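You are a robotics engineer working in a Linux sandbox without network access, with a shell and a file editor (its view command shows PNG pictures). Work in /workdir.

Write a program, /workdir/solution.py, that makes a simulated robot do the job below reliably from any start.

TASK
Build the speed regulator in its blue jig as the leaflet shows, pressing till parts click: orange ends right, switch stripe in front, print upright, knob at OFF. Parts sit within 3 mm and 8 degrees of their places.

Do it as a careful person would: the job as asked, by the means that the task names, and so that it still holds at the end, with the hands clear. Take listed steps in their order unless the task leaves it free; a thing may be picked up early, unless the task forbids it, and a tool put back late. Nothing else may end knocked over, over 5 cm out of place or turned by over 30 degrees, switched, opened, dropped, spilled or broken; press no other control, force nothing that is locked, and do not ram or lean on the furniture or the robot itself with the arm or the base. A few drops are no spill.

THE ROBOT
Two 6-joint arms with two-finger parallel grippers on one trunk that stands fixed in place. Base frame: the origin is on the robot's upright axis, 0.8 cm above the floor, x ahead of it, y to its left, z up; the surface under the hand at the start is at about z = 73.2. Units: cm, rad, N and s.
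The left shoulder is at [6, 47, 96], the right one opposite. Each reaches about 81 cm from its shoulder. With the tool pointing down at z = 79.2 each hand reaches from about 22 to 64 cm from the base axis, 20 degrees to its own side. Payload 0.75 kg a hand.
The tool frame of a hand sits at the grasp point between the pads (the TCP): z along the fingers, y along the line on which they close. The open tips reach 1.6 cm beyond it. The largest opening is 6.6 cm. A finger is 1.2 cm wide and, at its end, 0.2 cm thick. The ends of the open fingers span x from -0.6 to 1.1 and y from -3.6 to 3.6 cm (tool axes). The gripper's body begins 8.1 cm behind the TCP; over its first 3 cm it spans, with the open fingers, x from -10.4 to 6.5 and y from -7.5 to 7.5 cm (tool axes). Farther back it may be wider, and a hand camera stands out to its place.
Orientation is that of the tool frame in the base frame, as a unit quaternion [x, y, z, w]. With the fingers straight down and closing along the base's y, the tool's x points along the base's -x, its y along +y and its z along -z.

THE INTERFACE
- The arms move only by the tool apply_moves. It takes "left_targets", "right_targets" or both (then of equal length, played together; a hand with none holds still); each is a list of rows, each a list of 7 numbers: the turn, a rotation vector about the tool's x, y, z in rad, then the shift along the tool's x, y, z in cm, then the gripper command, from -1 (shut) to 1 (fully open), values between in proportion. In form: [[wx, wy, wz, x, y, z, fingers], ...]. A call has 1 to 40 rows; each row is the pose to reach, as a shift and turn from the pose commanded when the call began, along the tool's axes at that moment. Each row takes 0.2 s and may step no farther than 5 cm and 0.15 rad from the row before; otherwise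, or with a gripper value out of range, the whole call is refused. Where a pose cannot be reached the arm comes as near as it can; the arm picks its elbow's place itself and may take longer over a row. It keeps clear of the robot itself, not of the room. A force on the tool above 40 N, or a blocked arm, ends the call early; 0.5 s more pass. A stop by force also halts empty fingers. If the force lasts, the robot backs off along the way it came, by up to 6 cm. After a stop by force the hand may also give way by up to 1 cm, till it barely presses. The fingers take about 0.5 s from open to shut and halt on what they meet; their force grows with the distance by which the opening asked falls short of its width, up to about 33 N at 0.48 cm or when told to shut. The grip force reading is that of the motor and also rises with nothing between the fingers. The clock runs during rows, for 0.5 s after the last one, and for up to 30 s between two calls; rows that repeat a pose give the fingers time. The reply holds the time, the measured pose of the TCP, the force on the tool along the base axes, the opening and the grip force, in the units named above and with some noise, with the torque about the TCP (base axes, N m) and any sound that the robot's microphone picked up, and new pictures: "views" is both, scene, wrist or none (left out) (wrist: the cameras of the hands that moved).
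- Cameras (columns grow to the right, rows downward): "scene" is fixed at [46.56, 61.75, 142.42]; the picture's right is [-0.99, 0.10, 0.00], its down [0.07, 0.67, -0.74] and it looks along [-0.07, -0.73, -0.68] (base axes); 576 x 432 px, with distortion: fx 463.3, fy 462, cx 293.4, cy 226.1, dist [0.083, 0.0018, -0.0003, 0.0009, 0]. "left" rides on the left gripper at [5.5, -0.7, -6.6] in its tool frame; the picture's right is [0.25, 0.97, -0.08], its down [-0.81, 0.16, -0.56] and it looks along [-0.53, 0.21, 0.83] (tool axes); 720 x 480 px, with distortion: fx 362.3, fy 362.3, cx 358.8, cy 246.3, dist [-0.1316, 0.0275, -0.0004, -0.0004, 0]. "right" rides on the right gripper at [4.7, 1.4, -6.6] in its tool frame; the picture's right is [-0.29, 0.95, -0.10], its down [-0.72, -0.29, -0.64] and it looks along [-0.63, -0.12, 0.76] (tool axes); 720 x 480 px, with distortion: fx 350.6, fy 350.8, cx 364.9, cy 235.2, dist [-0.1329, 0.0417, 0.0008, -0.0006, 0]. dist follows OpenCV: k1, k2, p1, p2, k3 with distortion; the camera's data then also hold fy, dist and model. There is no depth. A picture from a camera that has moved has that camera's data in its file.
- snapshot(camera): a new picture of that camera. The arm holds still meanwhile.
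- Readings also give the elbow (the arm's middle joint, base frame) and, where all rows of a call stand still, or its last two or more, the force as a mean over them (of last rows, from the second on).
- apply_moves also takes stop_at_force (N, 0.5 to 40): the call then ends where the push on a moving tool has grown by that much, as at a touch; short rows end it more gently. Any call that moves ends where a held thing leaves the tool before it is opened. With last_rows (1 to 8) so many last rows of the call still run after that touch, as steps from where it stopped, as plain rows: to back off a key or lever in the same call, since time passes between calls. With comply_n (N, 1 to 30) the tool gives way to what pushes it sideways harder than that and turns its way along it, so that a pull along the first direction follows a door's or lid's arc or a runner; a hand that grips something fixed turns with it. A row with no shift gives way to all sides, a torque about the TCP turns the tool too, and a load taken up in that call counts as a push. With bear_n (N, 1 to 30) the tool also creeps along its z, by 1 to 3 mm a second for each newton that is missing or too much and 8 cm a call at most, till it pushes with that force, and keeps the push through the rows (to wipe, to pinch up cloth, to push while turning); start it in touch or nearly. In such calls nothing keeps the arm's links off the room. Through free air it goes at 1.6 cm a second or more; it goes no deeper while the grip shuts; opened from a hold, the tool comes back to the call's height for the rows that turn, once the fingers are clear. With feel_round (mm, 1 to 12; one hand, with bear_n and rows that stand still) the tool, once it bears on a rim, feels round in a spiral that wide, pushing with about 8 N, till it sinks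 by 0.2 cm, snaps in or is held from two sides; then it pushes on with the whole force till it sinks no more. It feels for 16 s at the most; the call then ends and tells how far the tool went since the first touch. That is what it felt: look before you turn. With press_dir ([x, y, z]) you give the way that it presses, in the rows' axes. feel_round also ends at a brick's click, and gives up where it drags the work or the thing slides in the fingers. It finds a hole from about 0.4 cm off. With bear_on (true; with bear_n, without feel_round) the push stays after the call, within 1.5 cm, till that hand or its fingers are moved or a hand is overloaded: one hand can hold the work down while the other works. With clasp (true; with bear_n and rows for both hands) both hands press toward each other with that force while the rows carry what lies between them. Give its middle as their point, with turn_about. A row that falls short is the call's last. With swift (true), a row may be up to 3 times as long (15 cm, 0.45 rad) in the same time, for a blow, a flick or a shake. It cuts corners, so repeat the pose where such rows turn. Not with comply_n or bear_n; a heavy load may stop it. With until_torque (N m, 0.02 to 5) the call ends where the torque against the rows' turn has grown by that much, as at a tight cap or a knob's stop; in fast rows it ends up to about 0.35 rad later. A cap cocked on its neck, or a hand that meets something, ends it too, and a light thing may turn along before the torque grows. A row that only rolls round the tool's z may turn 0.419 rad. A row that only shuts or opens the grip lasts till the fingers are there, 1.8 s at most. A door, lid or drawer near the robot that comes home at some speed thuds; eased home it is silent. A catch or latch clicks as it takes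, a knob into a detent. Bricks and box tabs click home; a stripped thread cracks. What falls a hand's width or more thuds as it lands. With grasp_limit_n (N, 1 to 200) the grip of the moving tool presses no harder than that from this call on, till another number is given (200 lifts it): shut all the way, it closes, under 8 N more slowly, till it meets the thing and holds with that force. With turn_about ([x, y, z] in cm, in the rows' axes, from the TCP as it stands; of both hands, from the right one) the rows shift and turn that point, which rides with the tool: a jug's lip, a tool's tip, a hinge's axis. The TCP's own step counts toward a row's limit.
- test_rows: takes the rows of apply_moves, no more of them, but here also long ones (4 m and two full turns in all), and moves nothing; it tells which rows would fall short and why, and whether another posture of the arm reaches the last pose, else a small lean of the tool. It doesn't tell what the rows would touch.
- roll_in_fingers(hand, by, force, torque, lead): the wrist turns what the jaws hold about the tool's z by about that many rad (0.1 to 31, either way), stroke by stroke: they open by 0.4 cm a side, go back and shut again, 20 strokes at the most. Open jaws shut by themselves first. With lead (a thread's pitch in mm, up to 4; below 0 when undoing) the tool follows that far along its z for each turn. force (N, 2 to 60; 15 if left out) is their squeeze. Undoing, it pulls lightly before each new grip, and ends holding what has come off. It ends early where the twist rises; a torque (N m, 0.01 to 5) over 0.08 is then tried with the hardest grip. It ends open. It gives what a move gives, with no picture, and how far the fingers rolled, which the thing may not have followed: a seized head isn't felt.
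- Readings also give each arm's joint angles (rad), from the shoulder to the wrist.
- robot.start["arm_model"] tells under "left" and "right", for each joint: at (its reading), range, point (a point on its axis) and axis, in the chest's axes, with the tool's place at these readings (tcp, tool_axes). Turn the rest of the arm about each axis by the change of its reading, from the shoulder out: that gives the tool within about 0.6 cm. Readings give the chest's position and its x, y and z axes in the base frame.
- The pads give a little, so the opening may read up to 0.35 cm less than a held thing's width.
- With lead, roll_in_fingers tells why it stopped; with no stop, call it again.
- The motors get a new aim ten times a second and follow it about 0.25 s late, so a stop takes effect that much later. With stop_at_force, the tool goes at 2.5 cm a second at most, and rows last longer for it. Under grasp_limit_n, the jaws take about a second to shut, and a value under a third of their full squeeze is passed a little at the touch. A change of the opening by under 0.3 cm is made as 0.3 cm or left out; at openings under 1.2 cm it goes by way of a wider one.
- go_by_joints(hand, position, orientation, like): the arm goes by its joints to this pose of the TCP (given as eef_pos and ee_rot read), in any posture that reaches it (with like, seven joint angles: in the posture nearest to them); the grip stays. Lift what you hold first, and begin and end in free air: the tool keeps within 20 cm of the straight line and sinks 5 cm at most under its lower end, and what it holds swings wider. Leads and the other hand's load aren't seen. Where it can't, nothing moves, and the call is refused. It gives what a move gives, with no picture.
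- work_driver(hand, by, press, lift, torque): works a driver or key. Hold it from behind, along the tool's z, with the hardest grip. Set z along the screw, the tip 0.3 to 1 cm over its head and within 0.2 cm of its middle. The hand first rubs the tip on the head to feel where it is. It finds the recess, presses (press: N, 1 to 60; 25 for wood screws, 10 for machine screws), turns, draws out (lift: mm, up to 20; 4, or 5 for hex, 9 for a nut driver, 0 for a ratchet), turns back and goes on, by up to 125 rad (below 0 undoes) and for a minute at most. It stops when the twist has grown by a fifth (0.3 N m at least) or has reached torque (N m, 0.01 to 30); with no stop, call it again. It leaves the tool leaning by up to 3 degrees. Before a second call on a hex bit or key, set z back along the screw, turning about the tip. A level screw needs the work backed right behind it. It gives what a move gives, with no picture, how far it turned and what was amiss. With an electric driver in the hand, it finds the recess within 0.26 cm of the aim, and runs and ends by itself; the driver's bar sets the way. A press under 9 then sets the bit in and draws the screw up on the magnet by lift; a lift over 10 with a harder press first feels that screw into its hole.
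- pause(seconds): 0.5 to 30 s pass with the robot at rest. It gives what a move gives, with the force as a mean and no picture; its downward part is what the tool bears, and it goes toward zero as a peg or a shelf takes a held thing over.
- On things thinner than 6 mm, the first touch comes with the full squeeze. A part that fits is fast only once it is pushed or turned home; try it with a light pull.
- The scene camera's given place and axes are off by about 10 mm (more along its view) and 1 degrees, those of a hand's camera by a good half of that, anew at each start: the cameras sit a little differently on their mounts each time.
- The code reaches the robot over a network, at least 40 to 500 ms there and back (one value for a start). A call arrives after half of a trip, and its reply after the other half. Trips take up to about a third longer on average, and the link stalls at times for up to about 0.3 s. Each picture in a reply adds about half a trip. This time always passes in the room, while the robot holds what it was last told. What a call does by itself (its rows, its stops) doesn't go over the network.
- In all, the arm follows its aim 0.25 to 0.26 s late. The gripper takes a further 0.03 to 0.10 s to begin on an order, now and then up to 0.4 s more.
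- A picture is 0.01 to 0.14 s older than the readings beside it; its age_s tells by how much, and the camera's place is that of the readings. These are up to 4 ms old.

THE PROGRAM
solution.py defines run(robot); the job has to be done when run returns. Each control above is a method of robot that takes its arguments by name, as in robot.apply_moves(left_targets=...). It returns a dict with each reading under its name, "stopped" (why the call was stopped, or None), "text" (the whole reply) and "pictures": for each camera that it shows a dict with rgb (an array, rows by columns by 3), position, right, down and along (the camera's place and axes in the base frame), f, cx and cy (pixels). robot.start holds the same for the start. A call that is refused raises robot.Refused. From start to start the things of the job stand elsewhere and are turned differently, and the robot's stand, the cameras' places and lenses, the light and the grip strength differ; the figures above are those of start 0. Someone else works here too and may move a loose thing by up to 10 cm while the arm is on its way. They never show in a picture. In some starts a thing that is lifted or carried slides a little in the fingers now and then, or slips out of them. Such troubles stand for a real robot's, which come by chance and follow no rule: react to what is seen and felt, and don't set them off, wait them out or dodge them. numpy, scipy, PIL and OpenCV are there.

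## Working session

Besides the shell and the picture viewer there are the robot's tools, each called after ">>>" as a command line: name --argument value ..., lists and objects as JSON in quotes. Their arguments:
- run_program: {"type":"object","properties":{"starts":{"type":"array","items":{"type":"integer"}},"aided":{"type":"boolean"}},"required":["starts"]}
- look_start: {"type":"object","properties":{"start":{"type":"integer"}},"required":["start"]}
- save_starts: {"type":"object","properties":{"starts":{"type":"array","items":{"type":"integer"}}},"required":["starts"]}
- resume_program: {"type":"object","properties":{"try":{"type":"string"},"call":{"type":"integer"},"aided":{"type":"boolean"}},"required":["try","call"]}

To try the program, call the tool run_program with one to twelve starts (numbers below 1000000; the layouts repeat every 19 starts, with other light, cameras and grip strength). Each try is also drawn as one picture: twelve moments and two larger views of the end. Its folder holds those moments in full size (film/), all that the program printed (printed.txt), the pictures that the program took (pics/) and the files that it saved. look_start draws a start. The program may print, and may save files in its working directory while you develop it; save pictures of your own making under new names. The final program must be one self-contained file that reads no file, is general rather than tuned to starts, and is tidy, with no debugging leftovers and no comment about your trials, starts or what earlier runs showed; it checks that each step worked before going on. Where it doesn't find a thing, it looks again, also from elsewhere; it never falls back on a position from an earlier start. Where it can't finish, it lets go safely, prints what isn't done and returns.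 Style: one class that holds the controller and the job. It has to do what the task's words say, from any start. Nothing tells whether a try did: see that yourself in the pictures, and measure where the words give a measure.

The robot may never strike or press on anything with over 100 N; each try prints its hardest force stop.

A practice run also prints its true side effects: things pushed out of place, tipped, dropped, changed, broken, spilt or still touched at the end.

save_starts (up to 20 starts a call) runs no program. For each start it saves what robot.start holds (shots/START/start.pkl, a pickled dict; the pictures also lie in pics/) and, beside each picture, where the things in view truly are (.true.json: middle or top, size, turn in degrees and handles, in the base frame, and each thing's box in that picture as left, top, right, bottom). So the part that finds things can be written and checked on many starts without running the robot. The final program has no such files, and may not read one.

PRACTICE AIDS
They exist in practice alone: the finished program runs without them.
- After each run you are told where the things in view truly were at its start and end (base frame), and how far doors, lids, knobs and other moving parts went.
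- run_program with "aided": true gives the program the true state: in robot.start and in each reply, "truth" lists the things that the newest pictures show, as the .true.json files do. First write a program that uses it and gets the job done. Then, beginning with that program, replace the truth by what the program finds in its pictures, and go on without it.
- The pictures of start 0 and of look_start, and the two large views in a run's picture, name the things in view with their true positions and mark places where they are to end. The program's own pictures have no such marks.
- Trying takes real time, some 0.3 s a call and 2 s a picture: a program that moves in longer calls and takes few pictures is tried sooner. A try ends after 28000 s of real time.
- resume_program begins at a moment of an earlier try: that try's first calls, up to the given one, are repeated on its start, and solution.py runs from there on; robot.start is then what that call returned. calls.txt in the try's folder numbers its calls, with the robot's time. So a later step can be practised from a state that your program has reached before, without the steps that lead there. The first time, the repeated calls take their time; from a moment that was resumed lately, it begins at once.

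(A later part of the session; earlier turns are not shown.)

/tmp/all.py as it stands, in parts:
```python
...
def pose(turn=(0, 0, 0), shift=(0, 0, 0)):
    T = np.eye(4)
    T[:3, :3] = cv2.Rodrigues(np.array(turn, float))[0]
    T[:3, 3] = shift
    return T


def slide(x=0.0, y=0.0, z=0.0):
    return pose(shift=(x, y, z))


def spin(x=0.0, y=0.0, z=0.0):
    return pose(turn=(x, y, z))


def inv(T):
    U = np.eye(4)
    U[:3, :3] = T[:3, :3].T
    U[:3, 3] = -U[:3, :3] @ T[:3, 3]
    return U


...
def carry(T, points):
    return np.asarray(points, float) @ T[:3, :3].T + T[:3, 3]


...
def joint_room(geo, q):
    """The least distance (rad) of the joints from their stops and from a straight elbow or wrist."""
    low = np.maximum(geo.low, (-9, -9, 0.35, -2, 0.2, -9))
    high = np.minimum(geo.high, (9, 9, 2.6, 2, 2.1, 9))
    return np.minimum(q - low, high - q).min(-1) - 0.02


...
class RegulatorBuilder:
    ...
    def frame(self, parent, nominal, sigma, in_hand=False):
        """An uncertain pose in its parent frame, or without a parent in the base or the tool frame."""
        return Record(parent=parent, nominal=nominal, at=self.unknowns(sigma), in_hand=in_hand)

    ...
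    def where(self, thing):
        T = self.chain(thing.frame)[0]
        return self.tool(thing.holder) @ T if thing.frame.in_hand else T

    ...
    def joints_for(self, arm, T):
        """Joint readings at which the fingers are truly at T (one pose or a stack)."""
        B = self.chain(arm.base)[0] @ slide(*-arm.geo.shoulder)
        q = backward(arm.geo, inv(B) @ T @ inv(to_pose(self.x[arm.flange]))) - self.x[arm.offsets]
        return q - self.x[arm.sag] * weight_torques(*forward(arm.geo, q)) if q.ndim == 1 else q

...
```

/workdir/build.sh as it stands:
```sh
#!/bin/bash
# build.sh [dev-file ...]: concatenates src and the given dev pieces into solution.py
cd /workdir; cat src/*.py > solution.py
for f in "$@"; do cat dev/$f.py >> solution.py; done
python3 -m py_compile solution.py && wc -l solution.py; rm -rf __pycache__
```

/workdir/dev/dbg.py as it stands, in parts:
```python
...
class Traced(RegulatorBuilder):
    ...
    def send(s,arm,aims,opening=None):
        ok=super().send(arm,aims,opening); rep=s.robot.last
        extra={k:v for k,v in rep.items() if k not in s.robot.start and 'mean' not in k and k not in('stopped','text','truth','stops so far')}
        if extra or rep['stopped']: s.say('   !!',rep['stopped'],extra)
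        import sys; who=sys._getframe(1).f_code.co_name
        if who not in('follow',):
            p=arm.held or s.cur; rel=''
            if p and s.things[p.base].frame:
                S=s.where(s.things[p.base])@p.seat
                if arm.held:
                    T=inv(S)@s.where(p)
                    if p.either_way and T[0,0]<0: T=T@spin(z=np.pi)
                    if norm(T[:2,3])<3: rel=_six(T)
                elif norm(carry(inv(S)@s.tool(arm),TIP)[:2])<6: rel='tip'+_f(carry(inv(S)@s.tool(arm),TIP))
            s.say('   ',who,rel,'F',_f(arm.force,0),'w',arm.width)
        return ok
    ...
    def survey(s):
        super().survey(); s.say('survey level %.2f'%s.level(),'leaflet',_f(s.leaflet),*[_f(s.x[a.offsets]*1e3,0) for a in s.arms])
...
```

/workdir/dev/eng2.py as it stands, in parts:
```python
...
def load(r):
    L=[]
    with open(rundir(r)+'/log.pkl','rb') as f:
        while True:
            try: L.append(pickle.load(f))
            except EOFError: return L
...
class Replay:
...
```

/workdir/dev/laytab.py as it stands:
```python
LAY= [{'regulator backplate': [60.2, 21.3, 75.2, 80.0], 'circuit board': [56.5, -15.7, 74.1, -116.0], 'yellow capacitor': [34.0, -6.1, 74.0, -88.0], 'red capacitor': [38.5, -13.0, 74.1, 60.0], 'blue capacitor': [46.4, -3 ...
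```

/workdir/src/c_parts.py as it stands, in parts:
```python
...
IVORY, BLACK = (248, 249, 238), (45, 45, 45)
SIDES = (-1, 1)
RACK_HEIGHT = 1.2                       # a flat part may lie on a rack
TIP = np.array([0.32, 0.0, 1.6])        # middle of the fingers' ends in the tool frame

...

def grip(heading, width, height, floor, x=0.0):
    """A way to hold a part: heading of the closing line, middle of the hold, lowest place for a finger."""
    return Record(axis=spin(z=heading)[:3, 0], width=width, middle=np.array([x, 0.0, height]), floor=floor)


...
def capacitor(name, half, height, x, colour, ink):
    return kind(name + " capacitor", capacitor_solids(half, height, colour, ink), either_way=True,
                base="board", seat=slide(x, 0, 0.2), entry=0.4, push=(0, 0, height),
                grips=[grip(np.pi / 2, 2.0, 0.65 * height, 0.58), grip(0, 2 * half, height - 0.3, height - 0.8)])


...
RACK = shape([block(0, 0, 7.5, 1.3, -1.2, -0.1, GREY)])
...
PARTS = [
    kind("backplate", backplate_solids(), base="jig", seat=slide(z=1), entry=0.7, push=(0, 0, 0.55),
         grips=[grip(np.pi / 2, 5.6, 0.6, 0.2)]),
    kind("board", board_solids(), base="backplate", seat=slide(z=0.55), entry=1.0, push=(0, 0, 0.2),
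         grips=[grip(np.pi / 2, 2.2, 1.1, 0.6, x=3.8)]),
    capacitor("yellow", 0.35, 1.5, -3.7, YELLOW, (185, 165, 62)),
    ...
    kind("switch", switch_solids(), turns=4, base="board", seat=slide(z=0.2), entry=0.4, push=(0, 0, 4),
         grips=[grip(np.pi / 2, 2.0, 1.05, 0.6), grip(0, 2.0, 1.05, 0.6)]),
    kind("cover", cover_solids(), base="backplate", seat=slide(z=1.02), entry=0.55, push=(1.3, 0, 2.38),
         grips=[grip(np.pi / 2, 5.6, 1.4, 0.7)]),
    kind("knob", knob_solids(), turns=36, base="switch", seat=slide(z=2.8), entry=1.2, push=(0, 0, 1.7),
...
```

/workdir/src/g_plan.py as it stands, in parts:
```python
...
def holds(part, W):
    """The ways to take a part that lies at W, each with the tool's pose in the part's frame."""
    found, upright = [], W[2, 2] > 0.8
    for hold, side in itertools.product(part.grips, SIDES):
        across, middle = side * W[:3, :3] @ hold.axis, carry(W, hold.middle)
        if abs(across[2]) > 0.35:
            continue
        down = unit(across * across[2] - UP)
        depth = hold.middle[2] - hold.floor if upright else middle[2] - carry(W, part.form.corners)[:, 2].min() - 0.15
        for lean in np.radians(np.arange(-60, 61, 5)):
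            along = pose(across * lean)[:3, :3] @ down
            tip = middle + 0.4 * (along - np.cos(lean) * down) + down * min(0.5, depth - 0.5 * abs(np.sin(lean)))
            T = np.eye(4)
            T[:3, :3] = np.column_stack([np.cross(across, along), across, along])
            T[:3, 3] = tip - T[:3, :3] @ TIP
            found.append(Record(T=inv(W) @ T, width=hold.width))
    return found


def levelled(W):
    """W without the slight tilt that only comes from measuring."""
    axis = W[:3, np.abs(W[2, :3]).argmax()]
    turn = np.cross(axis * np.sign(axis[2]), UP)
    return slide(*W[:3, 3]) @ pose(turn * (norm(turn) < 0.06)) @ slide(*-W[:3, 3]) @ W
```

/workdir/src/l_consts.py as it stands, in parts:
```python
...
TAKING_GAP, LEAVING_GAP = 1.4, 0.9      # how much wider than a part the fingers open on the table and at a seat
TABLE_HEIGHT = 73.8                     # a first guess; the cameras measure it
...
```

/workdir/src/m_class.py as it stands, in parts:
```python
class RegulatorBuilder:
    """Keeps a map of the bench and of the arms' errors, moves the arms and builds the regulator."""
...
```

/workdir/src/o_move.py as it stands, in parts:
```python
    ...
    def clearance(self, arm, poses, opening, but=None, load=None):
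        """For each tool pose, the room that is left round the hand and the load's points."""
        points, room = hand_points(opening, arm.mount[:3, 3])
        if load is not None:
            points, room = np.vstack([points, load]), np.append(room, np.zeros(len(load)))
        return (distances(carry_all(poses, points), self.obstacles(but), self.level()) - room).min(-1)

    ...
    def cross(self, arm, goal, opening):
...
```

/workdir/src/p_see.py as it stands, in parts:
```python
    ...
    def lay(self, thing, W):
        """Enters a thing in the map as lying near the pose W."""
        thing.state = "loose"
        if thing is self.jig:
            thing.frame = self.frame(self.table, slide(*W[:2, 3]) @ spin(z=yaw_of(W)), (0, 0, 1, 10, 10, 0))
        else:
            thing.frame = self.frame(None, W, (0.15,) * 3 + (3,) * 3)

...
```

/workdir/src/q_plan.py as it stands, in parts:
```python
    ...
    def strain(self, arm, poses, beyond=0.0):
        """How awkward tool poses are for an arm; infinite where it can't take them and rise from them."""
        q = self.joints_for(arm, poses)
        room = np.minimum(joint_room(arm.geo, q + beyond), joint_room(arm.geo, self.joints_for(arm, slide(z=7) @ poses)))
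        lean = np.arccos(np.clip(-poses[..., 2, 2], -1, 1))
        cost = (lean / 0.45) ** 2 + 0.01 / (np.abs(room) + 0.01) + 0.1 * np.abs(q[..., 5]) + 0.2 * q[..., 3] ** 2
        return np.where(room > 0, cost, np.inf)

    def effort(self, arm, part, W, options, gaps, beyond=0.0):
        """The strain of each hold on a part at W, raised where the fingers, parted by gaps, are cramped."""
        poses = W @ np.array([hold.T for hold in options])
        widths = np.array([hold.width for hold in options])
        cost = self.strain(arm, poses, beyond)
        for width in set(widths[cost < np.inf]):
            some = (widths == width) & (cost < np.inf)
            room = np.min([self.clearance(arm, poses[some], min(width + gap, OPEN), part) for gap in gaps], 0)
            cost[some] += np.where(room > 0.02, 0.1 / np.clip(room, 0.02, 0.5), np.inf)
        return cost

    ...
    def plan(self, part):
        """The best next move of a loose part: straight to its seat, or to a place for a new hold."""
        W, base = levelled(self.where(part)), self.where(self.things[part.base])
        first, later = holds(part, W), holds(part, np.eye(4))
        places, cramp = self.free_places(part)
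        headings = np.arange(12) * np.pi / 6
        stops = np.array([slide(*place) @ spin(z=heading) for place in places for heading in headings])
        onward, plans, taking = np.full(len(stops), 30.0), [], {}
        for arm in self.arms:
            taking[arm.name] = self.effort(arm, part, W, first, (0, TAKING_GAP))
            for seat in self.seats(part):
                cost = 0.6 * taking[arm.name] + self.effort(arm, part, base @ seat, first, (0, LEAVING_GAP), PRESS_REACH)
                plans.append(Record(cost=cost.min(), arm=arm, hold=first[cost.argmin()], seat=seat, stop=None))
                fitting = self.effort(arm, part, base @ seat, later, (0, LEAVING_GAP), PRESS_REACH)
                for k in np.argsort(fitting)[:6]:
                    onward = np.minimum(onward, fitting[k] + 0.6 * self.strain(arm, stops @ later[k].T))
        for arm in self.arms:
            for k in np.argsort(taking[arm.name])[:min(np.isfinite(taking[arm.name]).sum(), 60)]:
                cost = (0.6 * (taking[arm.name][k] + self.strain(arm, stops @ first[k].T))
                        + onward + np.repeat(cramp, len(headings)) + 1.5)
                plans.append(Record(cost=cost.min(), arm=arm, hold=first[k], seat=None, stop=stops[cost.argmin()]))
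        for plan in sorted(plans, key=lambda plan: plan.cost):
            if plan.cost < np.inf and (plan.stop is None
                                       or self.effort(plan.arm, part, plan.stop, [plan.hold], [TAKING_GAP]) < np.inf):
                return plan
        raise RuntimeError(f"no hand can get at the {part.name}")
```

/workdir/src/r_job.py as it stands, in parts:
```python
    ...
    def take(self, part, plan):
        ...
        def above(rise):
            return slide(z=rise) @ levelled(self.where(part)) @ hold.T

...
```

```bash
cd /workdir && ls runs/016_start103 runs/016_start103/pics | head -50; cat runs/016_start103/trace.txt; cat runs/016_start103/printed.txt | tail -20
```

```text
runs/016_start103:
calls.txt
film
film.png
log.pkl
pics
printed.txt
solution.py
trace.txt

runs/016_start103/pics:
000_left.json
000_left.png
000_right.json
000_right.png
000_scene.json
000_scene.png
004_left.json
004_left.png
006_left.json
006_left.png
009_left.json
009_left.png
011_left.json
011_left.png
014_left.json
014_left.png
018_right.json
018_right.png
021_right.json
021_right.png
023_right.json
023_right.png
026_right.json
026_right.png
028_right.json
028_right.png
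1    !! None {"right joints allow a turn about the tool's z of": [2.793, -3.142]}
2    !! None {"left joints allow a turn about the tool's z of": [3.84, -2.094]}
4    !! None {"left joints allow a turn about the tool's z of": [3.316, -2.618]}
6    !! None {"left joints allow a turn about the tool's z of": [4.014, -1.92]}
8    !! None {"left joints allow a turn about the tool's z of": [3.316, -2.618]}
10    !! None {"left joints allow a turn about the tool's z of": [3.491, -2.443]}
12    !! None {"left joints allow a turn about the tool's z of": [3.142, -2.793]}
13    !! None {"right joints allow a turn about the tool's z of": [2.793, -3.316]}
15    !! None {"right joints allow a turn about the tool's z of": [2.269, -3.665]}
17    !! None {"right joints allow a turn about the tool's z of": [1.92, -4.014]}
19    !! None {"right joints allow a turn about the tool's z of": [2.094, -3.84]}
21    !! None {"right joints allow a turn about the tool's z of": [2.618, -3.316]}
22  find jig True ('[0.0 -0.0 -97.9][54.33 -4.31 0.00]', 9)
22  find cover True ('[0.2 -0.2 -103.8][54.90 -22.95 0.02]', 5)
22  find backplate True ('[-0.3 0.2 -104.2][65.40 15.33 1.15]', 8)
22  find board True ('[1.3 0.1 -120.1][47.61 19.90 0.10]', 4)
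22  find red capacitor True ('[-2.0 0.3 83.9][53.35 -30.59 -0.04]', 3)
22  find yellow capacitor True ('[0.0 -0.5 38.7][37.50 -3.49 0.06]', 5)
22  find blue capacitor True ('[-1.6 1.0 96.5][51.77 -37.67 -0.12]', 2)
22   marks knob 0.82 turned
22  find knob True ('[-0.6 4.2 -88.3][42.09 -11.93 -0.10]', 4)
22  find switch False 
22 survey level 74.41 leaflet [70.91 -21.38 -1.47] [-13 10 -7 -1 33 -94] [5 5 -1 14 -33 18]
22 END backplate loose [-0.4 -0.1 -6.2][-20.98 8.11 0.16]
22 END board loose [0.9 1.1 -15.9][-0.10 -18.37 -1.72]
22 END yellow capacitor loose [-0.8 0.2 158.7][28.99 2.99 0.16]
22 END red capacitor loose [2.8 1.0 -156.0][43.12 30.31 0.09]
22 END blue capacitor loose [3.1 0.0 -143.3][45.52 32.47 0.15]
22 END cover loose [0.6 -0.1 0.2][39.69 -0.70 -2.23]
real 45 cpu 19 clicks 0
Traceback (most recent call last):
  File "solution.py", line 1527, in run
    try: b.build()
         ~~~~~~~^^
  File "solution.py", line 1456, in build
    plan = self.plan(part)
  File "solution.py", line 1518, in plan
    s.cur=part; t=_tm.time(); p=super().plan(part); W=s.where(part); a=p.hold.T
                                ~~~~~~~~~~~~^^^^^^
  File "solution.py", line 1332, in plan
    raise RuntimeError(f"no hand can get at the {part.name}")
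RuntimeError: no hand can get at the backplate
```

View /workdir/start0/pics/000_scene.png

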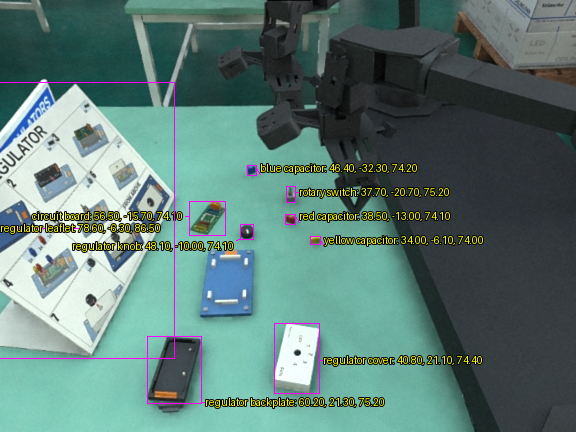

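```bash
cd /workdir && export OMP_NUM_THREADS=1 OPENBLAS_NUM_THREADS=1 && sed -i "s/and k not in('stopped','text','truth','stops so far')}/and 'allow' not in k and k not in('stopped','text','truth','stops so far')}/" dev/dbg.py && cat > dev/pt.py <<'E'
from eng2 import *
import pickle
R=Replay('016_start103'); b=RegulatorBuilder(R); b.survey()
b.robot=None
pickle.dump(b.__dict__,open('/tmp/b103.pkl','wb'))
part=b.things['backplate']; arm=b.arms[0]
W=levelled(b.where(part)); H=holds(part,W)
P=W@np.array([h.T for h in H])
q=b.joints_for(arm,P); q7=b.joints_for(arm,slide(z=7)@P)
cl=np.min([b.clearance(arm,P,o,part) for o in (5.6,6.6)],0)
for k in range(len(H)): print(k,P[k,:3,2].round(2),q[k].round(2),joint_room(arm.geo,q[k]).round(2),joint_room(arm.geo,q7[k]).round(2),cl[k].round(2))
print(arm.geo)
E
cd dev && python3 pt.py
```

```text
0 [ 0.21  0.84 -0.5 ] [ 0.74  1.48  0.2  -0.95  1.89  2.03] -0.28 -0.18 -0.44
1 [ 0.2   0.79 -0.57] [ 0.73  1.46  0.2  -0.87  1.86  2.03] -0.26 -0.17 0.39
2 [ 0.19  0.74 -0.64] [ 0.72  1.44  0.2  -0.79  1.83  2.03] -0.24 -0.17 1.22
3 [ 0.17  0.69 -0.71] [ 0.7   1.42  0.2  -0.72  1.8   2.03] -0.22 -0.17 1.32
4 [ 0.16  0.62 -0.77] [ 0.68  1.41  0.2  -0.64  1.77  2.03] -0.21 -0.17 1.36
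5 [ 0.14  0.56 -0.82] [ 0.66  1.39  0.2  -0.56  1.74  2.02] -0.19 -0.17 1.36
6 [ 0.12  0.48 -0.87] [ 0.64  1.38  0.2  -0.48  1.71  2.01] -0.18 -0.17 1.36
7 [ 0.1   0.41 -0.91] [ 0.62  1.37  0.2  -0.4   1.68  2.  ] -0.17 -0.17 1.36
8 [ 0.08  0.33 -0.94] [ 0.6   1.36  0.2  -0.32  1.66  1.99] -0.17 -0.17 1.36
9 [ 0.06  0.25 -0.97] [ 0.57  1.35  0.2  -0.24  1.63  1.97] -0.17 -0.17 1.36
10 [ 0.04  0.17 -0.98] [ 0.55  1.35  0.2  -0.16  1.6   1.95] -0.17 -0.17 1.36
11 [ 0.02  0.08 -1.  ] [ 0.52  1.34  0.2  -0.08  1.58  1.93] -0.17 -0.17 1.36
12 [-0.  0. -1.] [0.5  1.34 0.2  0.01 1.56 1.91] -0.17 -0.17 1.36
13 [-0.02 -0.08 -1.  ] [0.47 1.35 0.2  0.09 1.54 1.88] -0.17 -0.17 1.36
14 [-0.04 -0.17 -0.98] [0.44 1.35 0.2  0.18 1.52 1.85] -0.17 -0.17 1.36
15 [-0.06 -0.25 -0.97] [0.42 1.35 0.2  0.26 1.51 1.82] -0.17 -0.17 1.36
16 [-0.08 -0.33 -0.94] [0.39 1.36 0.2  0.35 1.5  1.79] -0.17 -0.17 1.36
17 [-0.1  -0.41 -0.91] [0.36 1.37 0.2  0.44 1.49 1.76] -0.17 -0.17 1.36
18 [-0.12 -0.48 -0.87] [0.34 1.39 0.2  0.53 1.48 1.73] -0.19 -0.17 1.36
19 [-0.14 -0.56 -0.82] [0.32 1.4  0.2  0.62 1.47 1.69] -0.2 -0.17 1.36
20 [-0.16 -0.62 -0.77] [0.3  1.42 0.2  0.71 1.47 1.66] -0.22 -0.17 1.36
21 [-0.17 -0.69 -0.71] [0.27 1.44 0.2  0.79 1.48 1.63] -0.24 -0.17 0.29
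22 [-0.19 -0.74 -0.64] [0.26 1.46 0.2  0.88 1.48 1.59] -0.26 -0.17 -0.93
23 [-0.2  -0.79 -0.57] [0.24 1.48 0.2  0.97 1.49 1.56] -0.28 -0.17 -2.15
24 [-0.21 -0.84 -0.5 ] [0.22 1.51 0.2  1.05 1.5  1.53] -0.3 -0.2 -3.34
25 [-0.21 -0.84 -0.5 ] [ 0.23  1.5   0.2   1.05  1.5  -1.6 ] -0.3 -0.19 -0.44
26 [-0.2  -0.79 -0.57] [ 0.25  1.47  0.2   0.96  1.49 -1.57] -0.27 -0.17 0.39
27 [-0.19 -0.74 -0.64] [ 0.26  1.45  0.2   0.88  1.48 -1.54] -0.25 -0.17 1.22
28 [-0.17 -0.69 -0.71] [ 0.28  1.43  0.2   0.79  1.47 -1.5 ] -0.23 -0.17 1.31
29 [-0.16 -0.62 -0.77] [ 0.3   1.41  0.2   0.7   1.47 -1.47] -0.21 -0.17 1.36
30 [-0.14 -0.56 -0.82] [ 0.33  1.4   0.2   0.61  1.47 -1.44] -0.19 -0.17 1.36
31 [-0.12 -0.48 -0.87] [ 0.35  1.38  0.2   0.52  1.48 -1.4 ] -0.18 -0.17 1.36
32 [-0.1  -0.41 -0.91] [ 0.38  1.37  0.2   0.44  1.48 -1.37] -0.17 -0.17 1.36
33 [-0.08 -0.33 -0.94] [ 0.4   1.36  0.2   0.35  1.49 -1.34] -0.17 -0.17 1.36
34 [-0.06 -0.25 -0.97] [ 0.43  1.35  0.2   0.26  1.51 -1.31] -0.17 -0.17 1.36
35 [-0.04 -0.17 -0.98] [ 0.45  1.35  0.2   0.17  1.52 -1.28] -0.17 -0.17 1.36
36 [-0.02 -0.08 -1.  ] [ 0.48  1.34  0.2   0.09  1.54 -1.25] -0.17 -0.17 1.36
37 [-0.  0. -1.] [ 0.51  1.34  0.2   0.    1.56 -1.23] -0.17 -0.17 1.36
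38 [ 0.02  0.08 -1.  ] [ 0.53  1.35  0.2  -0.08  1.58 -1.2 ] -0.17 -0.17 1.36
39 [ 0.04  0.17 -0.98] [ 0.56  1.35  0.2  -0.17  1.6  -1.18] -0.17 -0.17 1.36
40 [ 0.06  0.25 -0.97] [ 0.59  1.35  0.2  -0.25  1.63 -1.16] -0.17 -0.17 1.36
41 [ 0.08  0.33 -0.94] [ 0.61  1.36  0.2  -0.33  1.66 -1.14] -0.17 -0.17 1.36
42 [ 0.1   0.41 -0.91] [ 0.63  1.37  0.2  -0.41  1.68 -1.13] -0.17 -0.17 1.3
43 [ 0.12  0.48 -0.87] [ 0.65  1.38  0.2  -0.49  1.71 -1.12] -0.18 -0.17 0.86
44 [ 0.14  0.56 -0.82] [ 0.67  1.4   0.2  -0.56  1.74 -1.11] -0.2 -0.17 0.37
45 [ 0.16  0.62 -0.77] [ 0.69  1.41  0.2  -0.64  1.77 -1.1 ] -0.21 -0.17 -0.15
46 [ 0.17  0.69 -0.71] [ 0.71  1.43  0.2  -0.72  1.8  -1.1 ] -0.23 -0.17 -0.71
47 [ 0.19  0.74 -0.64] [ 0.72  1.45  0.2  -0.8   1.83 -1.1 ] -0.25 -0.17 -0.93
48 [ 0.2   0.79 -0.57] [ 0.74  1.47  0.2  -0.87  1.86 -1.1 ] -0.27 -0.17 -2.15
49 [ 0.21  0.84 -0.5 ] [ 0.75  1.49  0.2  -0.95  1.88 -1.1 ] -0.29 -0.19 -3.34
namespace(shoulder=array([ 6., 47., 96.]), side=np.float64(-1.0), low=array([-3.054, -1.815,  0.035, -3.054, -1.833, -3.054]), high=array([3.054, 1.222, 3.107, 3.054, 2.199, 3.054]), upper=np.float64(30.59411708155671), crook=np.float64(0.19739555984988075), fore=30.0, hand=np.float64(19.972333363931217))
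```

```bash
cd /workdir/dev && cat jigs.json; echo; python3 - <<'E'
import numpy as np
from laytab import LAY
for k,L in enumerate(LAY):
    s=''
    for n,v in L.items():
        if 'leaf' in n: continue
        ds=[(np.hypot(v[0]-6,v[1]-y),np.degrees(np.arctan2(v[1]-y,v[0]-6)),h) for h,y in (('L',47),('R',-47))]
        d,a,h=min(ds)
        phi=(v[3]-a+90)%180-90   # angle between part x and radial
        if d>59 or n=='jig': s+=' | %s %s %.0f phi %.0f'%(n.split()[-1][:4] if 'cap' not in n else n[:3],h,d,phi)
    print(k,s)
E
```

```text
{"0": [53.18962097167969, 1.6607818603515625, 73.2, -93.3949236869812], "1": [51.99183349609375, 13.885879516601562, 74.6, -80.7538833618164], "2": [50.8839111328125, 15.024572753906249, 73.0, -76.57816314697266], "3": [52.19993286132812, 9.825924682617185, 74.0, -85.76361083984375], "4": [53.677415466308595, 4.583813476562497, 73.2, -91.94148647785187], "5": [50.28352508544922, 13.932080078124997, 73.5, -81.25383758544922], "6": [51.53169403076172, 3.6797760009765597, 74.4, -93.48932480812073], "7": [51.50081787109375, -10.696839904785158, 74.9, -104.4897632598877], "8": [52.172488403320315, -8.156332397460936, 74.5, -97.59464359283447], "9": [49.136233520507815, 4.630615234375, 73.8, -82.9834976196289], "10": [51.7040298461914, 7.936334228515626, 73.9, -86.37850952148438], "11": [54.0082763671875, 5.3919830322265625, 74.9, -90.4340506196022], "12": [55.88489990234375, -7.410920715332033, 73.5, -100.6697826385498], "13": [52.022158813476565, 1.864889526367186, 74.5, -95.38931179046631], "14": [52.148077392578124, -7.859616088867188, 74.9, -101.30993270874023], "15": [54.129782104492186, -7.516564941406251, 74.6, -101.11303997039795], "16": [52.18004150390625, -6.478924560546876, 74.6, -103.4486141204834], "17": [51.197645568847655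, 10.839410400390626, 73.5, -84.0938491821289], "18": [54.1, 5.5, 73.4, -90.0]}
0  | back L 60 phi -75 | boar R 59 phi 32 | jig L 65 phi -49
1  | yel R 61 phi 36 | red R 64 phi 79 | cove R 65 phi 47 | jig L 57 phi -45
2  | boar R 70 phi 67 | blu R 63 phi 80 | knob R 66 phi 66 | jig L 55 phi -42
3  | blu L 60 phi -10 | cove R 63 phi 58 | knob R 68 phi 84 | jig L 59 phi -47
4  | boar L 59 phi -67 | red R 67 phi 57 | cove R 60 phi 49 | jig L 64 phi -50
5  | red R 62 phi 68 | cove R 65 phi 61 | jig L 55 phi -44
6  | boar L 61 phi -75 | knob R 63 phi 68 | jig L 63 phi -49
7  | back L 68 phi -59 | cove R 60 phi 46 | jig R 58 phi 37
8  | back L 68 phi -76 | jig R 60 phi 42
9  | cove R 65 phi 70 | jig L 60 phi -38
10  | cove R 61 phi 80 | knob R 70 phi -82 | jig L 60 phi -45
11  | boar L 59 phi -67 | cove R 65 phi 44 | jig L 64 phi -49
12  | back L 64 phi -87 | boar R 65 phi 46 | jig R 64 phi 41
13  | jig L 64 phi -51
14  | back L 70 phi -88 | jig R 60 phi 39
15  | boar L 66 phi -70 | jig R 62 phi 40
16  | boar L 67 phi -80 | jig R 61 phi 36
17  | boar R 72 phi 33 | red R 63 phi 44 | jig L 58 phi -45
18  | boar R 66 phi 46 | jig L 64 phi -49
```

```bash
cd /workdir && python3 - <<'E'
import re
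p='src/c_parts.py'; s=open(p).read()
s=s.replace('''def grip(heading, width, height, floor, x=0.0):
    """A way to hold a part: heading of the closing line, middle of the hold, lowest place for a finger."""
    return Record(axis=spin(z=heading)[:3, 0], width=width, middle=np.array([x, 0.0, height]), floor=floor)
''','''def grip(heading, width, height, floor, x=0.0, tilt=0.0, cost=0.0):
    """A way to hold a part: heading of the closing line, middle of the hold, lowest place for a finger.

    With a tilt of the closing line the hand reaches farther, and the part rights itself between the pads."""
    return Record(axis=spin(z=heading)[:3, 0], width=width, middle=np.array([x, 0.0, height]), floor=floor,
                  tilt=tilt, cost=cost)
''')
s=s.replace('''grips=[grip(np.pi / 2, 5.6, 0.6, 0.2)]),''','''grips=[*(grip(ACROSS, 5.6, 0.6, 0.2, x, cost=abs(x) / 2) for x in (0, -1.7, 1.7, -3.6, 3.6)),
                *(grip(ALONG, 0.62, 0.85, 0.6, 4.89 * i, cost=3) for i in SIDES)]),''')
s=s.replace('''grips=[grip(np.pi / 2, 2.2, 1.1, 0.6, x=3.8)]),''','''grips=[grip(ACROSS, 2.2, 1.1, 0.6, 3.8), grip(ALONG, 1.0, 1.3, 0.8, 3.8, cost=0.5),
                *(grip(ACROSS, 2.42, 0.45, 0.22, x, cost=3 - x / 4) for x in (0, -2.3, -3.7))]),''')
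s=s.replace('''grips=[grip(np.pi / 2, 2.0, 0.65 * height, 0.58), grip(0, 2 * half, height - 0.3, height - 0.8)])''','''grips=[grip(ACROSS, 2.0, 0.65 * height, 0.58), grip(ALONG, 2 * half, height - 0.3, height - 0.8)])''')
s=s.replace('''grips=[grip(np.pi / 2, 2.0, 1.05, 0.6), grip(0, 2.0, 1.05, 0.6)]),''','''grips=[grip(ACROSS, 2.0, 1.05, 0.6), grip(ALONG, 2.0, 1.05, 0.6)]),''')
s=s.replace('''grips=[grip(np.pi / 2, 5.6, 1.4, 0.7)]),''','''grips=[grip(ACROSS, 5.6, 1.4, 0.7 + abs(tilt), x, tilt, abs(x) / 2 + 15 * abs(tilt))
                for x in (0, -2, 2, -3.6, 3.6) for tilt in (0, -0.12, 0.12, -0.24, 0.24)]),''')
s=s.replace('SIDES = (-1, 1)\n','SIDES = (-1, 1)\nALONG, ACROSS = 0.0, np.pi / 2\n')
open(p,'w').write(s)
p='src/g_plan.py'; s=open(p).read()
s=s.replace('''    """The ways to take a part that lies at W, each with the tool's pose in the part's frame."""''','''    """The ways to take a part that lies at W: the tool's pose in the part's frame before and after gripping."""''')
s=s.replace('''        for lean in np.radians(np.arange(-60, 61, 5)):''','''        tilted = slide(*middle) @ pose(np.cross(across, down) * hold.tilt) @ slide(*-middle)
        for lean in np.radians(np.arange(-52, 53, 4)):''')
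s=s.replace('''Record(T=inv(W) @ T, width=hold.width)''','''Record(before=inv(W) @ tilted @ T, T=inv(W) @ T, width=hold.width, cost=hold.cost)''')
open(p,'w').write(s)
p='src/q_plan.py'; s=open(p).read()
s=s.replace('''    def effort(self, arm, part, W, options, gaps, beyond=0.0):''','''    def effort(self, arm, part, W, options, gaps, beyond=0.0, taking=False):''')
s=s.replace('''poses = W @ np.array([hold.T for hold in options])''','''poses = W @ np.array([hold.before if taking else hold.T for hold in options])''')
s=s.replace('''cost = self.strain(arm, poses, beyond)
''','''cost = self.strain(arm, poses, beyond) + [hold.cost for hold in options]
''')
s=s.replace('''first, (0, TAKING_GAP))''','''first, [TAKING_GAP], taking=True)''')
open(p,'w').write(s)
p='src/r_job.py'; s=open(p).read()
s=s.replace("levelled(self.where(part)) @ hold.T","levelled(self.where(part)) @ hold.before")
open(p,'w').write(s)
E
cat > dev/pt.py <<'E'
from eng2 import *
from laytab import LAY
NAMES={'regulator backplate':'backplate','circuit board':'board','rotary switch':'switch','regulator cover':'cover','regulator knob':'knob'}
def world(k):
    R=Record(start=pickle.load(open('/workdir/shots/%d/start.pkl'%k,'rb')))
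    b=RegulatorBuilder(R); L=LAY[k]; z=L['jig'][2]-.5
    b.x[5]=z-TABLE_HEIGHT
    for n,v in L.items():
        if 'leaf' in n:
            a=np.radians(v[3]); b.leaflet=np.array([v[0]+9.7*np.sin(a),v[1]-9.7*np.cos(a),a]); continue
        t=b.things[NAMES.get(n,n)]
        zz=v[2]-t.height/2; zz=z if zz<z+.25 else z+1.2
        b.lay(t,slide(v[0],v[1],zz)@spin(z=np.radians(v[3])))
        if zz>z+.5: b.racks.append((RACK,b.where(t)))
    return b
if __name__=='__main__':
  for k in map(int,sys.argv[1:] or range(19)):
    b=world(k); out=[]; t0=time.time()
    for kd in PARTS:
        part=b.things[kd.name]; s=kd.name[:3]+':'
        for i in range(4):
            try: p=b.plan(part)
            except RuntimeError: s+='FAIL'; break
            W=b.where(part); tip=carry(p.hold.T,TIP)
            s+='%s%d'%(p.arm.name[0].upper(),round(np.degrees(np.arccos(-p.hold.T[2,2]))))+('(w%.1f,x%.0f%s)'%(p.hold.width,tip[0],'' if np.allclose(p.hold.T,p.hold.before) else ',t') if p.hold.cost or p.hold.width<2 else '')
            if p.stop is None: break
            b.lay(part,p.stop); s+='>'
        b.lay(part,b.where(b.things[part.base])@part.seat); out.append(s)
    print(k,' '.join(out),'%.0fs'%(time.time()-t0),flush=True)
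E
export OMP_NUM_THREADS=1 OPENBLAS_NUM_THREADS=1; cd dev; python3 pt.py
```

```text
0 bac:L8>L32(w5.6,x-1) boa:R28 yel:L24 red:R0>L28 blu:R36 swi:R0>L40 cov:L36 kno:R28 5s
1 bac:L0 boa:L4 yel:L16 red:R16(w0.9,x0)>L0 blu:L24 swi:R4>L0 cov:R20(w5.6,x2)>L0 kno:L4 8s
2 bac:L0 boa:R32(w1.0,x4)>L4 yel:L4 red:L0 blu:R12(w1.1,x0)>L4 swi:R0>L0 cov:L0 kno:R20>L0 8s
3 bac:L8 boa:L12 yel:L16 red:R0(w0.9,x0)>L4 blu:L12 swi:R0>L4 cov:R20>L4 kno:R28>L4 9s
4 bac:L20(w5.6,x-2) boa:L28(w2.4,x0) yel:R0>L16 red:R28(w0.9,x-0)>L20 blu:L36 swi:R0>L28 cov:R8>L24 kno:L28 7s
5 bac:L0 boa:L4 yel:L4 red:R12(w0.9,x-0)>L0 blu:L4 swi:R0>L0 cov:L36 kno:L0 7s
6 bac:L20 boa:L32 yel:R0>L8 red:R0(w0.9,x-0)>L12 blu:L28 swi:R0>L20 cov:R0>L16 kno:R28 8s
7 bac:L20(w0.6,x-5)>R4 boa:L4>R0 yel:R8 red:R8 blu:FAIL swi:R4 cov:R4 kno:R0 5s
8 bac:L20(w0.6,x-5)>R8 boa:L0>R4 yel:R16 red:R12 blu:R4 swi:R8 cov:R8 kno:R8 5s
9 bac:L8 boa:L16 yel:L4 red:L20 blu:R0>L12 swi:R0>L8 cov:R8(w5.6,x-0,t)>L8 kno:R24 7s
10 bac:L8 boa:L16 yel:L20 red:R0(w0.9,x-0)>L4 blu:R0(w1.1,x0)>L12 swi:R0>L8 cov:R0(w5.6,x-0,t)>L8 kno:R32>L4 9s
11 bac:L24 boa:L36 yel:L12 red:R0(w0.9,x0)>L16 blu:R0(w1.1,x0)>L28 swi:R0>L20 cov:R20>L20 kno:R0>L16 7s
12 bac:L16(w0.6,x-5)>R20 boa:R16 yel:R32 red:R28 blu:R16 swi:R20 cov:L0>R20 kno:R16 5s
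13 bac:L32 boa:R20 yel:L16 red:R0>L20 blu:R28 swi:R32 cov:L28 kno:R24 5s
14 bac:L32(w0.6,x5)>R8 boa:L0>R4 yel:R16 red:R12 blu:R0(w1.1,x-0)>R4 swi:R8 cov:R8 kno:R8 6s
15 bac:R12 boa:L28(w1.0,x4)>R4 yel:R24 red:R20 blu:R8 swi:R12 cov:L0>R12 kno:R12 6s
16 bac:R12 boa:L24(w1.0,x4)>R4 yel:R20 red:R16 blu:R4 swi:R12 cov:L0>R12 kno:R8 7s
17 bac:L4 boa:R36(w2.4,x-3)>L8 yel:R0>L4 red:R16>L4 blu:R0(w1.1,x0)>L4 swi:R0>L4 cov:L0 kno:L0 8s
18 bac:L0>L24 boa:R20>L40 yel:L12 red:R0(w0.9,x0)>L16 blu:R4(w1.1,x-0)>L32 swi:R0>L24 cov:L24 kno:R0>L16 6s
```

```bash
cd /workdir && ./build.sh rec dbg
```

```text
1536 solution.py
```

>>> run_program --starts '[24]' --aided true

```text
start 24: the program ran to its end; ended at 751 s after 375 calls; force stops 0; side effects: none; picture: runs/017_start24/film.png
truly, at the start (base frame, cm): regulator backplate middle [53.4, 35.2, 75.5], turned 108.0 degrees; circuit board middle [44.7, 37.7, 74.4], turned 102.0 degrees; yellow capacitor middle [37.7, 7.0, 74.3], turned -100.0 degrees; red capacitor middle [57.3, -12.2, 74.4], turned 102.0 degrees; blue capacitor middle [35.1, -4.4, 74.5], turned -83.0 degrees; rotary switch middle [47.8, -18.0, 75.5], turned -70.0 degrees; regulator cover middle [53.5, -2.4, 74.7], turned -76.0 degrees; regulator knob middle [43.7, 6.2, 74.4], turned -87.0 degrees
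truly, at the end (base frame, cm): regulator backplate middle [49.4, 13.5, 75.3], turned -79.0 degrees; circuit board middle [49.4, 13.4, 76.1], turned -79.0 degrees; yellow capacitor middle [48.7, 17.1, 76.2], turned -78.0 degrees; red capacitor middle [48.9, 15.7, 76.4], turned 99.0 degrees; blue capacitor middle [49.8, 11.3, 76.4], turned -79.0 degrees; rotary switch middle [49.4, 13.4, 77.4], turned -79.0 degrees; regulator cover middle [53.5, -2.4, 74.7], turned -76.0 degrees; regulator knob middle [49.4, 13.4, 79.1], turned -72.0 degrees
real 620 cpu 69 clicks 0
```

```bash
cd /workdir && wc runs/017_start24/trace.txt && head -120 runs/017_start24/trace.txt | cut -c1-170
```

```text
  298  3337 17992 runs/017_start24/trace.txt
22  find jig True ('[0.0 -0.0 -79.2][49.60 13.67 0.00]', 7)
22  find cover True ('[0.3 0.0 -75.6][53.62 -2.20 -0.04]', 6)
22  find backplate True ('[0.4 0.1 108.2][53.48 35.42 1.25]', 5)
22  find board True ('[-0.4 -0.2 101.9][44.77 37.88 0.05]', 5)
22  find red capacitor True ('[-1.5 -0.5 101.7][57.40 -11.96 -0.07]', 7)
22  find yellow capacitor True ('[0.3 0.2 80.5][37.71 7.26 -0.02]', 7)
22  find blue capacitor True ('[-0.7 1.0 96.9][35.13 -4.19 -0.04]', 5)
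22   marks knob 0.89 turned
22  find knob True ('[-3.0 -1.0 -85.3][43.73 6.42 -0.03]', 6)
22   marks switch 0.91 turned
22  find switch True ('[-0.5 0.6 -70.1][47.81 -17.81 -0.11]', 6)
22 survey level 73.72 leaflet [65.05 20.88 -1.61] [7 -5 2 -22 1 -49] [-6 -8 9 27 -18 -41]
22 PLAN backplate [0.3 0.1 108.1][53.46 35.38 1.24] left cost 0.9 w 5.6 lean -0 seat 0.4s
25   track backpl True 0.82 0.90 0.73 [-0.1 -0.0 -0.0][-0.06 0.08 0.02]
27   track backpl True 0.75 0.89 0.72 [-0.4 0.1 -0.0][0.01 0.00 0.02]
28     grip  F [1 -1 2] w 6.59
31   descend x3 [0.04 0.06 -0.11]
32     nudge  F [1 0 2] w 6.59
33     grip  F [2 1 9] w 5.47
36   track jig None 0.86 0.20 0.02 [0.1 -0.1 -0.0][0.09 0.04 0.04]
36   track backpl True 0.66 0.90 0.66 [0.2 -0.1 0.1][-0.03 0.01 0.04]
41   descend x5 [-0.07 -0.00 -0.05]
42   track jig None 0.92 0.16 0.06 [-0.0 -0.0 0.1][0.08 0.05 0.08]
42   track backpl True 0.67 0.89 0.66 [-0.0 0.0 0.0][-0.00 0.00 0.00]
49   descend x7 [-0.00 0.03 -0.09]
50   track jig None 0.92 0.18 0.06 [-0.0 -0.1 0.0][0.06 0.05 0.06]
50   track backpl True 0.66 0.89 0.66 [-0.0 -0.0 -0.0][-0.00 -0.00 -0.00]
51     nudge [0.0 0.0 -0.0][0.00 0.08 0.15] F [-2 0 4] w 5.47
52     fit [0.1 -0.1 0.1][0.02 0.12 0.13] F [-2 1 17] w 5.47
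53     fit [0.1 -0.1 0.1][0.02 0.12 0.13] F [0 -1 19] w 5.47
54     fit [0.2 -0.1 0.1][0.02 0.13 0.12] F [-0 -0 19] w 5.47
55     fit [0.1 -0.2 0.2][0.01 0.12 0.12] F [4 -3 17] w 5.47
56     fit [0.0 -0.2 0.1][0.02 0.12 0.11] F [-2 -0 21] w 5.47
57     fit [0.1 -0.3 0.1][0.03 0.16 0.09] F [-0 0 30] w 5.47
58     fit [0.1 -0.3 0.1][0.03 0.16 0.09] F [4 -3 30] w 5.47
59     fit [0.1 -0.2 0.2][0.03 0.13 0.11] F [-4 1 7] w 5.47
60     grip [-0.3 0.3 0.2][-0.15 -0.02 -0.22] F [-3 2 2] w 6.48
63   track jig None 0.89 0.41 0.16 [-0.1 -0.2 0.0][0.10 0.01 0.05]
63   track backpl True 0.71 0.89 0.79 [-0.1 0.2 -0.2][0.03 -0.17 -0.00]
63 PLAN board [-0.4 -0.2 101.9][44.84 37.91 0.04] left cost 1.0 w 2.2 lean -0 seat 0.3s
65   track jig True 0.91 0.72 0.62 [-0.1 -0.2 0.1][0.13 0.01 0.03]
65   track board True 0.75 0.80 1.00 [0.5 0.1 0.2][-0.15 0.04 -0.05]
67   track jig True 0.92 0.80 0.53 [0.1 -0.6 -0.1][0.03 0.02 0.06]
67   track board True 0.78 0.81 1.00 [0.1 -0.0 0.1][0.01 -0.02 -0.01]
68     grip  F [1 0 2] w 3.56
71   descend x3 [0.07 0.06 0.07]
72     nudge  F [2 -0 0] w 3.56
73     grip  F [-0 1 3] w 2.09
76   track jig True 0.83 0.47 0.33 [-0.0 0.0 0.0][-0.04 0.07 0.02]
76   track backpl True 0.60 0.81 0.37 [-0.2 0.0 0.1][-0.03 -0.02 0.01]
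76   track board True 0.68 0.59 0.63 [-0.1 0.1 -0.2][0.02 0.02 0.02]
83   descend x7 [-0.06 -0.04 -0.08]
84   track jig True 0.82 0.56 0.37 [0.0 -0.0 -0.0][-0.03 0.01 0.02]
84   track backpl None 0.60 0.79 0.25 [0.2 -0.2 0.0][-0.01 -0.00 -0.02]
84   track board True 0.70 0.50 0.64 [-0.1 0.0 0.0][-0.01 -0.01 -0.01]
88   descend x4 [-0.01 -0.04 0.15]
89   track jig True 0.82 0.55 0.35 [0.0 -0.0 -0.0][0.00 0.02 0.00]
89   track backpl True 0.61 0.79 0.25 [0.2 -0.2 -0.0][0.00 0.02 -0.00]
89   track board True 0.69 0.51 0.63 [-0.1 -0.0 0.0][0.01 -0.00 0.01]
90     nudge [-0.1 -0.3 0.2][0.04 0.10 0.08] F [1 -1 7] w 2.09
91     fit [-0.1 -0.3 0.2][0.04 0.10 0.06] F [-3 3 15] w 2.09
92     fit [-0.1 -0.3 0.2][0.04 0.11 0.05] F [2 -1 16] w 2.09
93     fit [-0.0 -0.3 0.2][0.04 0.12 0.05] F [-6 4 17] w 2.09
94     fit [0.0 -0.3 0.2][0.04 0.13 0.04] F [-4 4 22] w 2.09
95     fit [0.0 -0.3 0.2][0.04 0.13 0.04] F [0 -0 23] w 2.09
96     fit [0.0 -0.3 0.2][0.03 0.14 0.03] F [-2 2 27] w 2.09
97     fit [0.0 -0.3 0.2][0.01 0.14 0.03] F [-1 1 28] w 2.09
98     fit [-0.0 -0.3 0.2][0.02 0.10 0.05] F [-7 5 6] w 2.09
99     grip [0.1 -0.2 0.1][0.02 0.12 -0.22] F [2 -1 1] w 3.1
102   track jig True 0.80 0.54 0.49 [0.1 0.0 -0.1][-0.01 -0.00 0.01]
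102   track board True 0.76 0.57 0.98 [-0.1 0.2 0.0][-0.01 -0.04 0.09]
102 PLAN yellow capacitor [0.2 0.2 80.4][37.78 7.19 -0.04] left cost 0.8 w 2.0 lean -0 seat 0.6s
104   track jig None 0.83 0.73 0.17 [0.4 0.1 0.1][-0.04 -0.01 0.05]
104   track yellow True 0.90 0.89 1.00 [0.1 0.6 -0.4][0.00 0.02 -0.02]
106   track jig True 0.73 0.78 0.27 [0.1 0.1 0.3][-0.05 0.01 0.04]
106   track yellow True 0.82 0.89 1.00 [-1.1 0.4 -0.0][-0.03 -0.03 -0.04]
107     grip  F [2 -1 1] w 3.38
109   descend x2 [0.01 0.02 0.09]
110     nudge  F [1 -1 0] w 3.38
111     grip  F [-2 2 4] w 1.87
114   track jig True 0.68 0.46 0.35 [0.1 -0.1 -0.0][0.00 0.01 0.01]
114   track board True 0.79 0.49 0.58 [0.2 0.0 -0.0][-0.03 0.01 -0.03]
114   track yellow True 0.46 0.72 0.84 [0.2 -2.1 0.3][-0.07 -0.05 -0.16]
122   descend x8 [0.08 -0.06 0.13]
123   track jig True 0.63 0.47 0.35 [0.0 0.0 -0.0][0.00 0.00 0.02]
123   track board True 0.83 0.42 0.52 [0.1 -0.2 0.0][0.01 0.00 0.00]
123   track yellow True 0.58 0.59 0.84 [-0.6 -0.9 0.4][-0.01 -0.02 -0.05]
125   descend x2 [0.03 -0.03 -0.04]
126   track jig True 0.57 0.50 0.38 [0.0 0.0 0.0][-0.03 0.02 -0.00]
126   track board True 0.85 0.38 0.49 [0.1 -0.1 0.0][-0.02 0.02 -0.02]
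126   track yellow True 0.56 0.62 0.83 [-0.8 -0.4 0.3][0.00 0.01 0.00]
127     nudge [0.2 -0.1 -0.1][0.00 -0.02 -0.13] F [1 -0 1] w 1.87
128     fit [0.2 -0.1 0.1][-0.01 -0.01 -0.16] F [-2 1 7] w 1.87
129    !! None {'heard': 'snap'}
129     fit [0.3 -0.1 0.1][-0.00 0.02 -0.27] F [-1 0 9] w 1.87
130     fit [0.3 -0.1 0.1][-0.00 0.03 -0.28] F [1 -1 12] w 1.87
131     fit [0.3 -0.1 0.1][-0.00 0.03 -0.28] F [4 -3 16] w 1.87
132     fit [0.3 -0.1 0.1][-0.01 0.04 -0.29] F [2 -3 19] w 1.87
133     fit [0.4 -0.2 -0.0][-0.00 0.05 -0.31] F [1 -1 25] w 1.87
134     fit [0.4 -0.2 -0.0][-0.00 0.05 -0.31] F [2 -1 25] w 1.87
135     fit [0.3 -0.0 -0.1][0.01 0.01 -0.30] F [-0 0 2] w 1.87
136     grip [0.2 0.0 0.1][-0.02 -0.02 -0.31] F [2 -1 1] w 2.88
139   track jig True 0.67 0.50 0.48 [0.0 -0.0 -0.1][0.02 0.00 0.02]
139   track yellow True 0.40 0.69 0.94 [-2.0 1.6 0.6][0.04 -0.03 0.32]
139 PLAN red capacitor [-1.5 -0.5 101.6][57.45 -12.08 -0.03] right cost 2.8 w 0.9 lean -13 stop [0.0 0.0 150.0][35.60 2.50 73.66] 0.4s
142   track red ca True 0.83 0.88 1.00 [-0.1 -0.7 -0.3][0.09 -0.08 -0.06]
144   track red ca True 0.80 0.86 1.00 [-0.5 -0.6 0.7][-0.01 -0.09 -0.09]
145     grip  F [3 2 0] w 2.3
146   descend x1 [0.02 0.06 0.10]
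147     nudge  F [2 2 0] w 2.3
148     grip  F [-4 -3 2] w 0.79
151   track red ca True 0.69 0.77 0.61 [-2.4 1.0 0.9][-0.04 -0.18 -0.04]
152   descend x1 [0.09 -0.14 -0.12]
153   track red ca True 0.61 0.68 0.61 [0.3 -0.4 0.1][0.00 -0.02 -0.02]
154     nudge  F [1 1 1] w 0.79
155     grip  F [1 1 1] w 2.27
156 PLAN red capacitor [0.2 0.2 150.0][35.72 2.37 -0.01] left cost 0.8 w 2.0 lean 0 seat 0.7s
159   track jig None 0.79 0.69 0.16 [0.1 0.0 -0.1][0.00 -0.03 0.00]
159   track red ca True 0.95 0.88 1.00 [-0.2 -0.3 -0.6][0.01 0.08 -0.19]
161   track jig None 0.93 0.82 0.06 [-0.2 0.1 -0.0][-0.00 -0.03 -0.02]
```

View /workdir/runs/017_start24/film.png

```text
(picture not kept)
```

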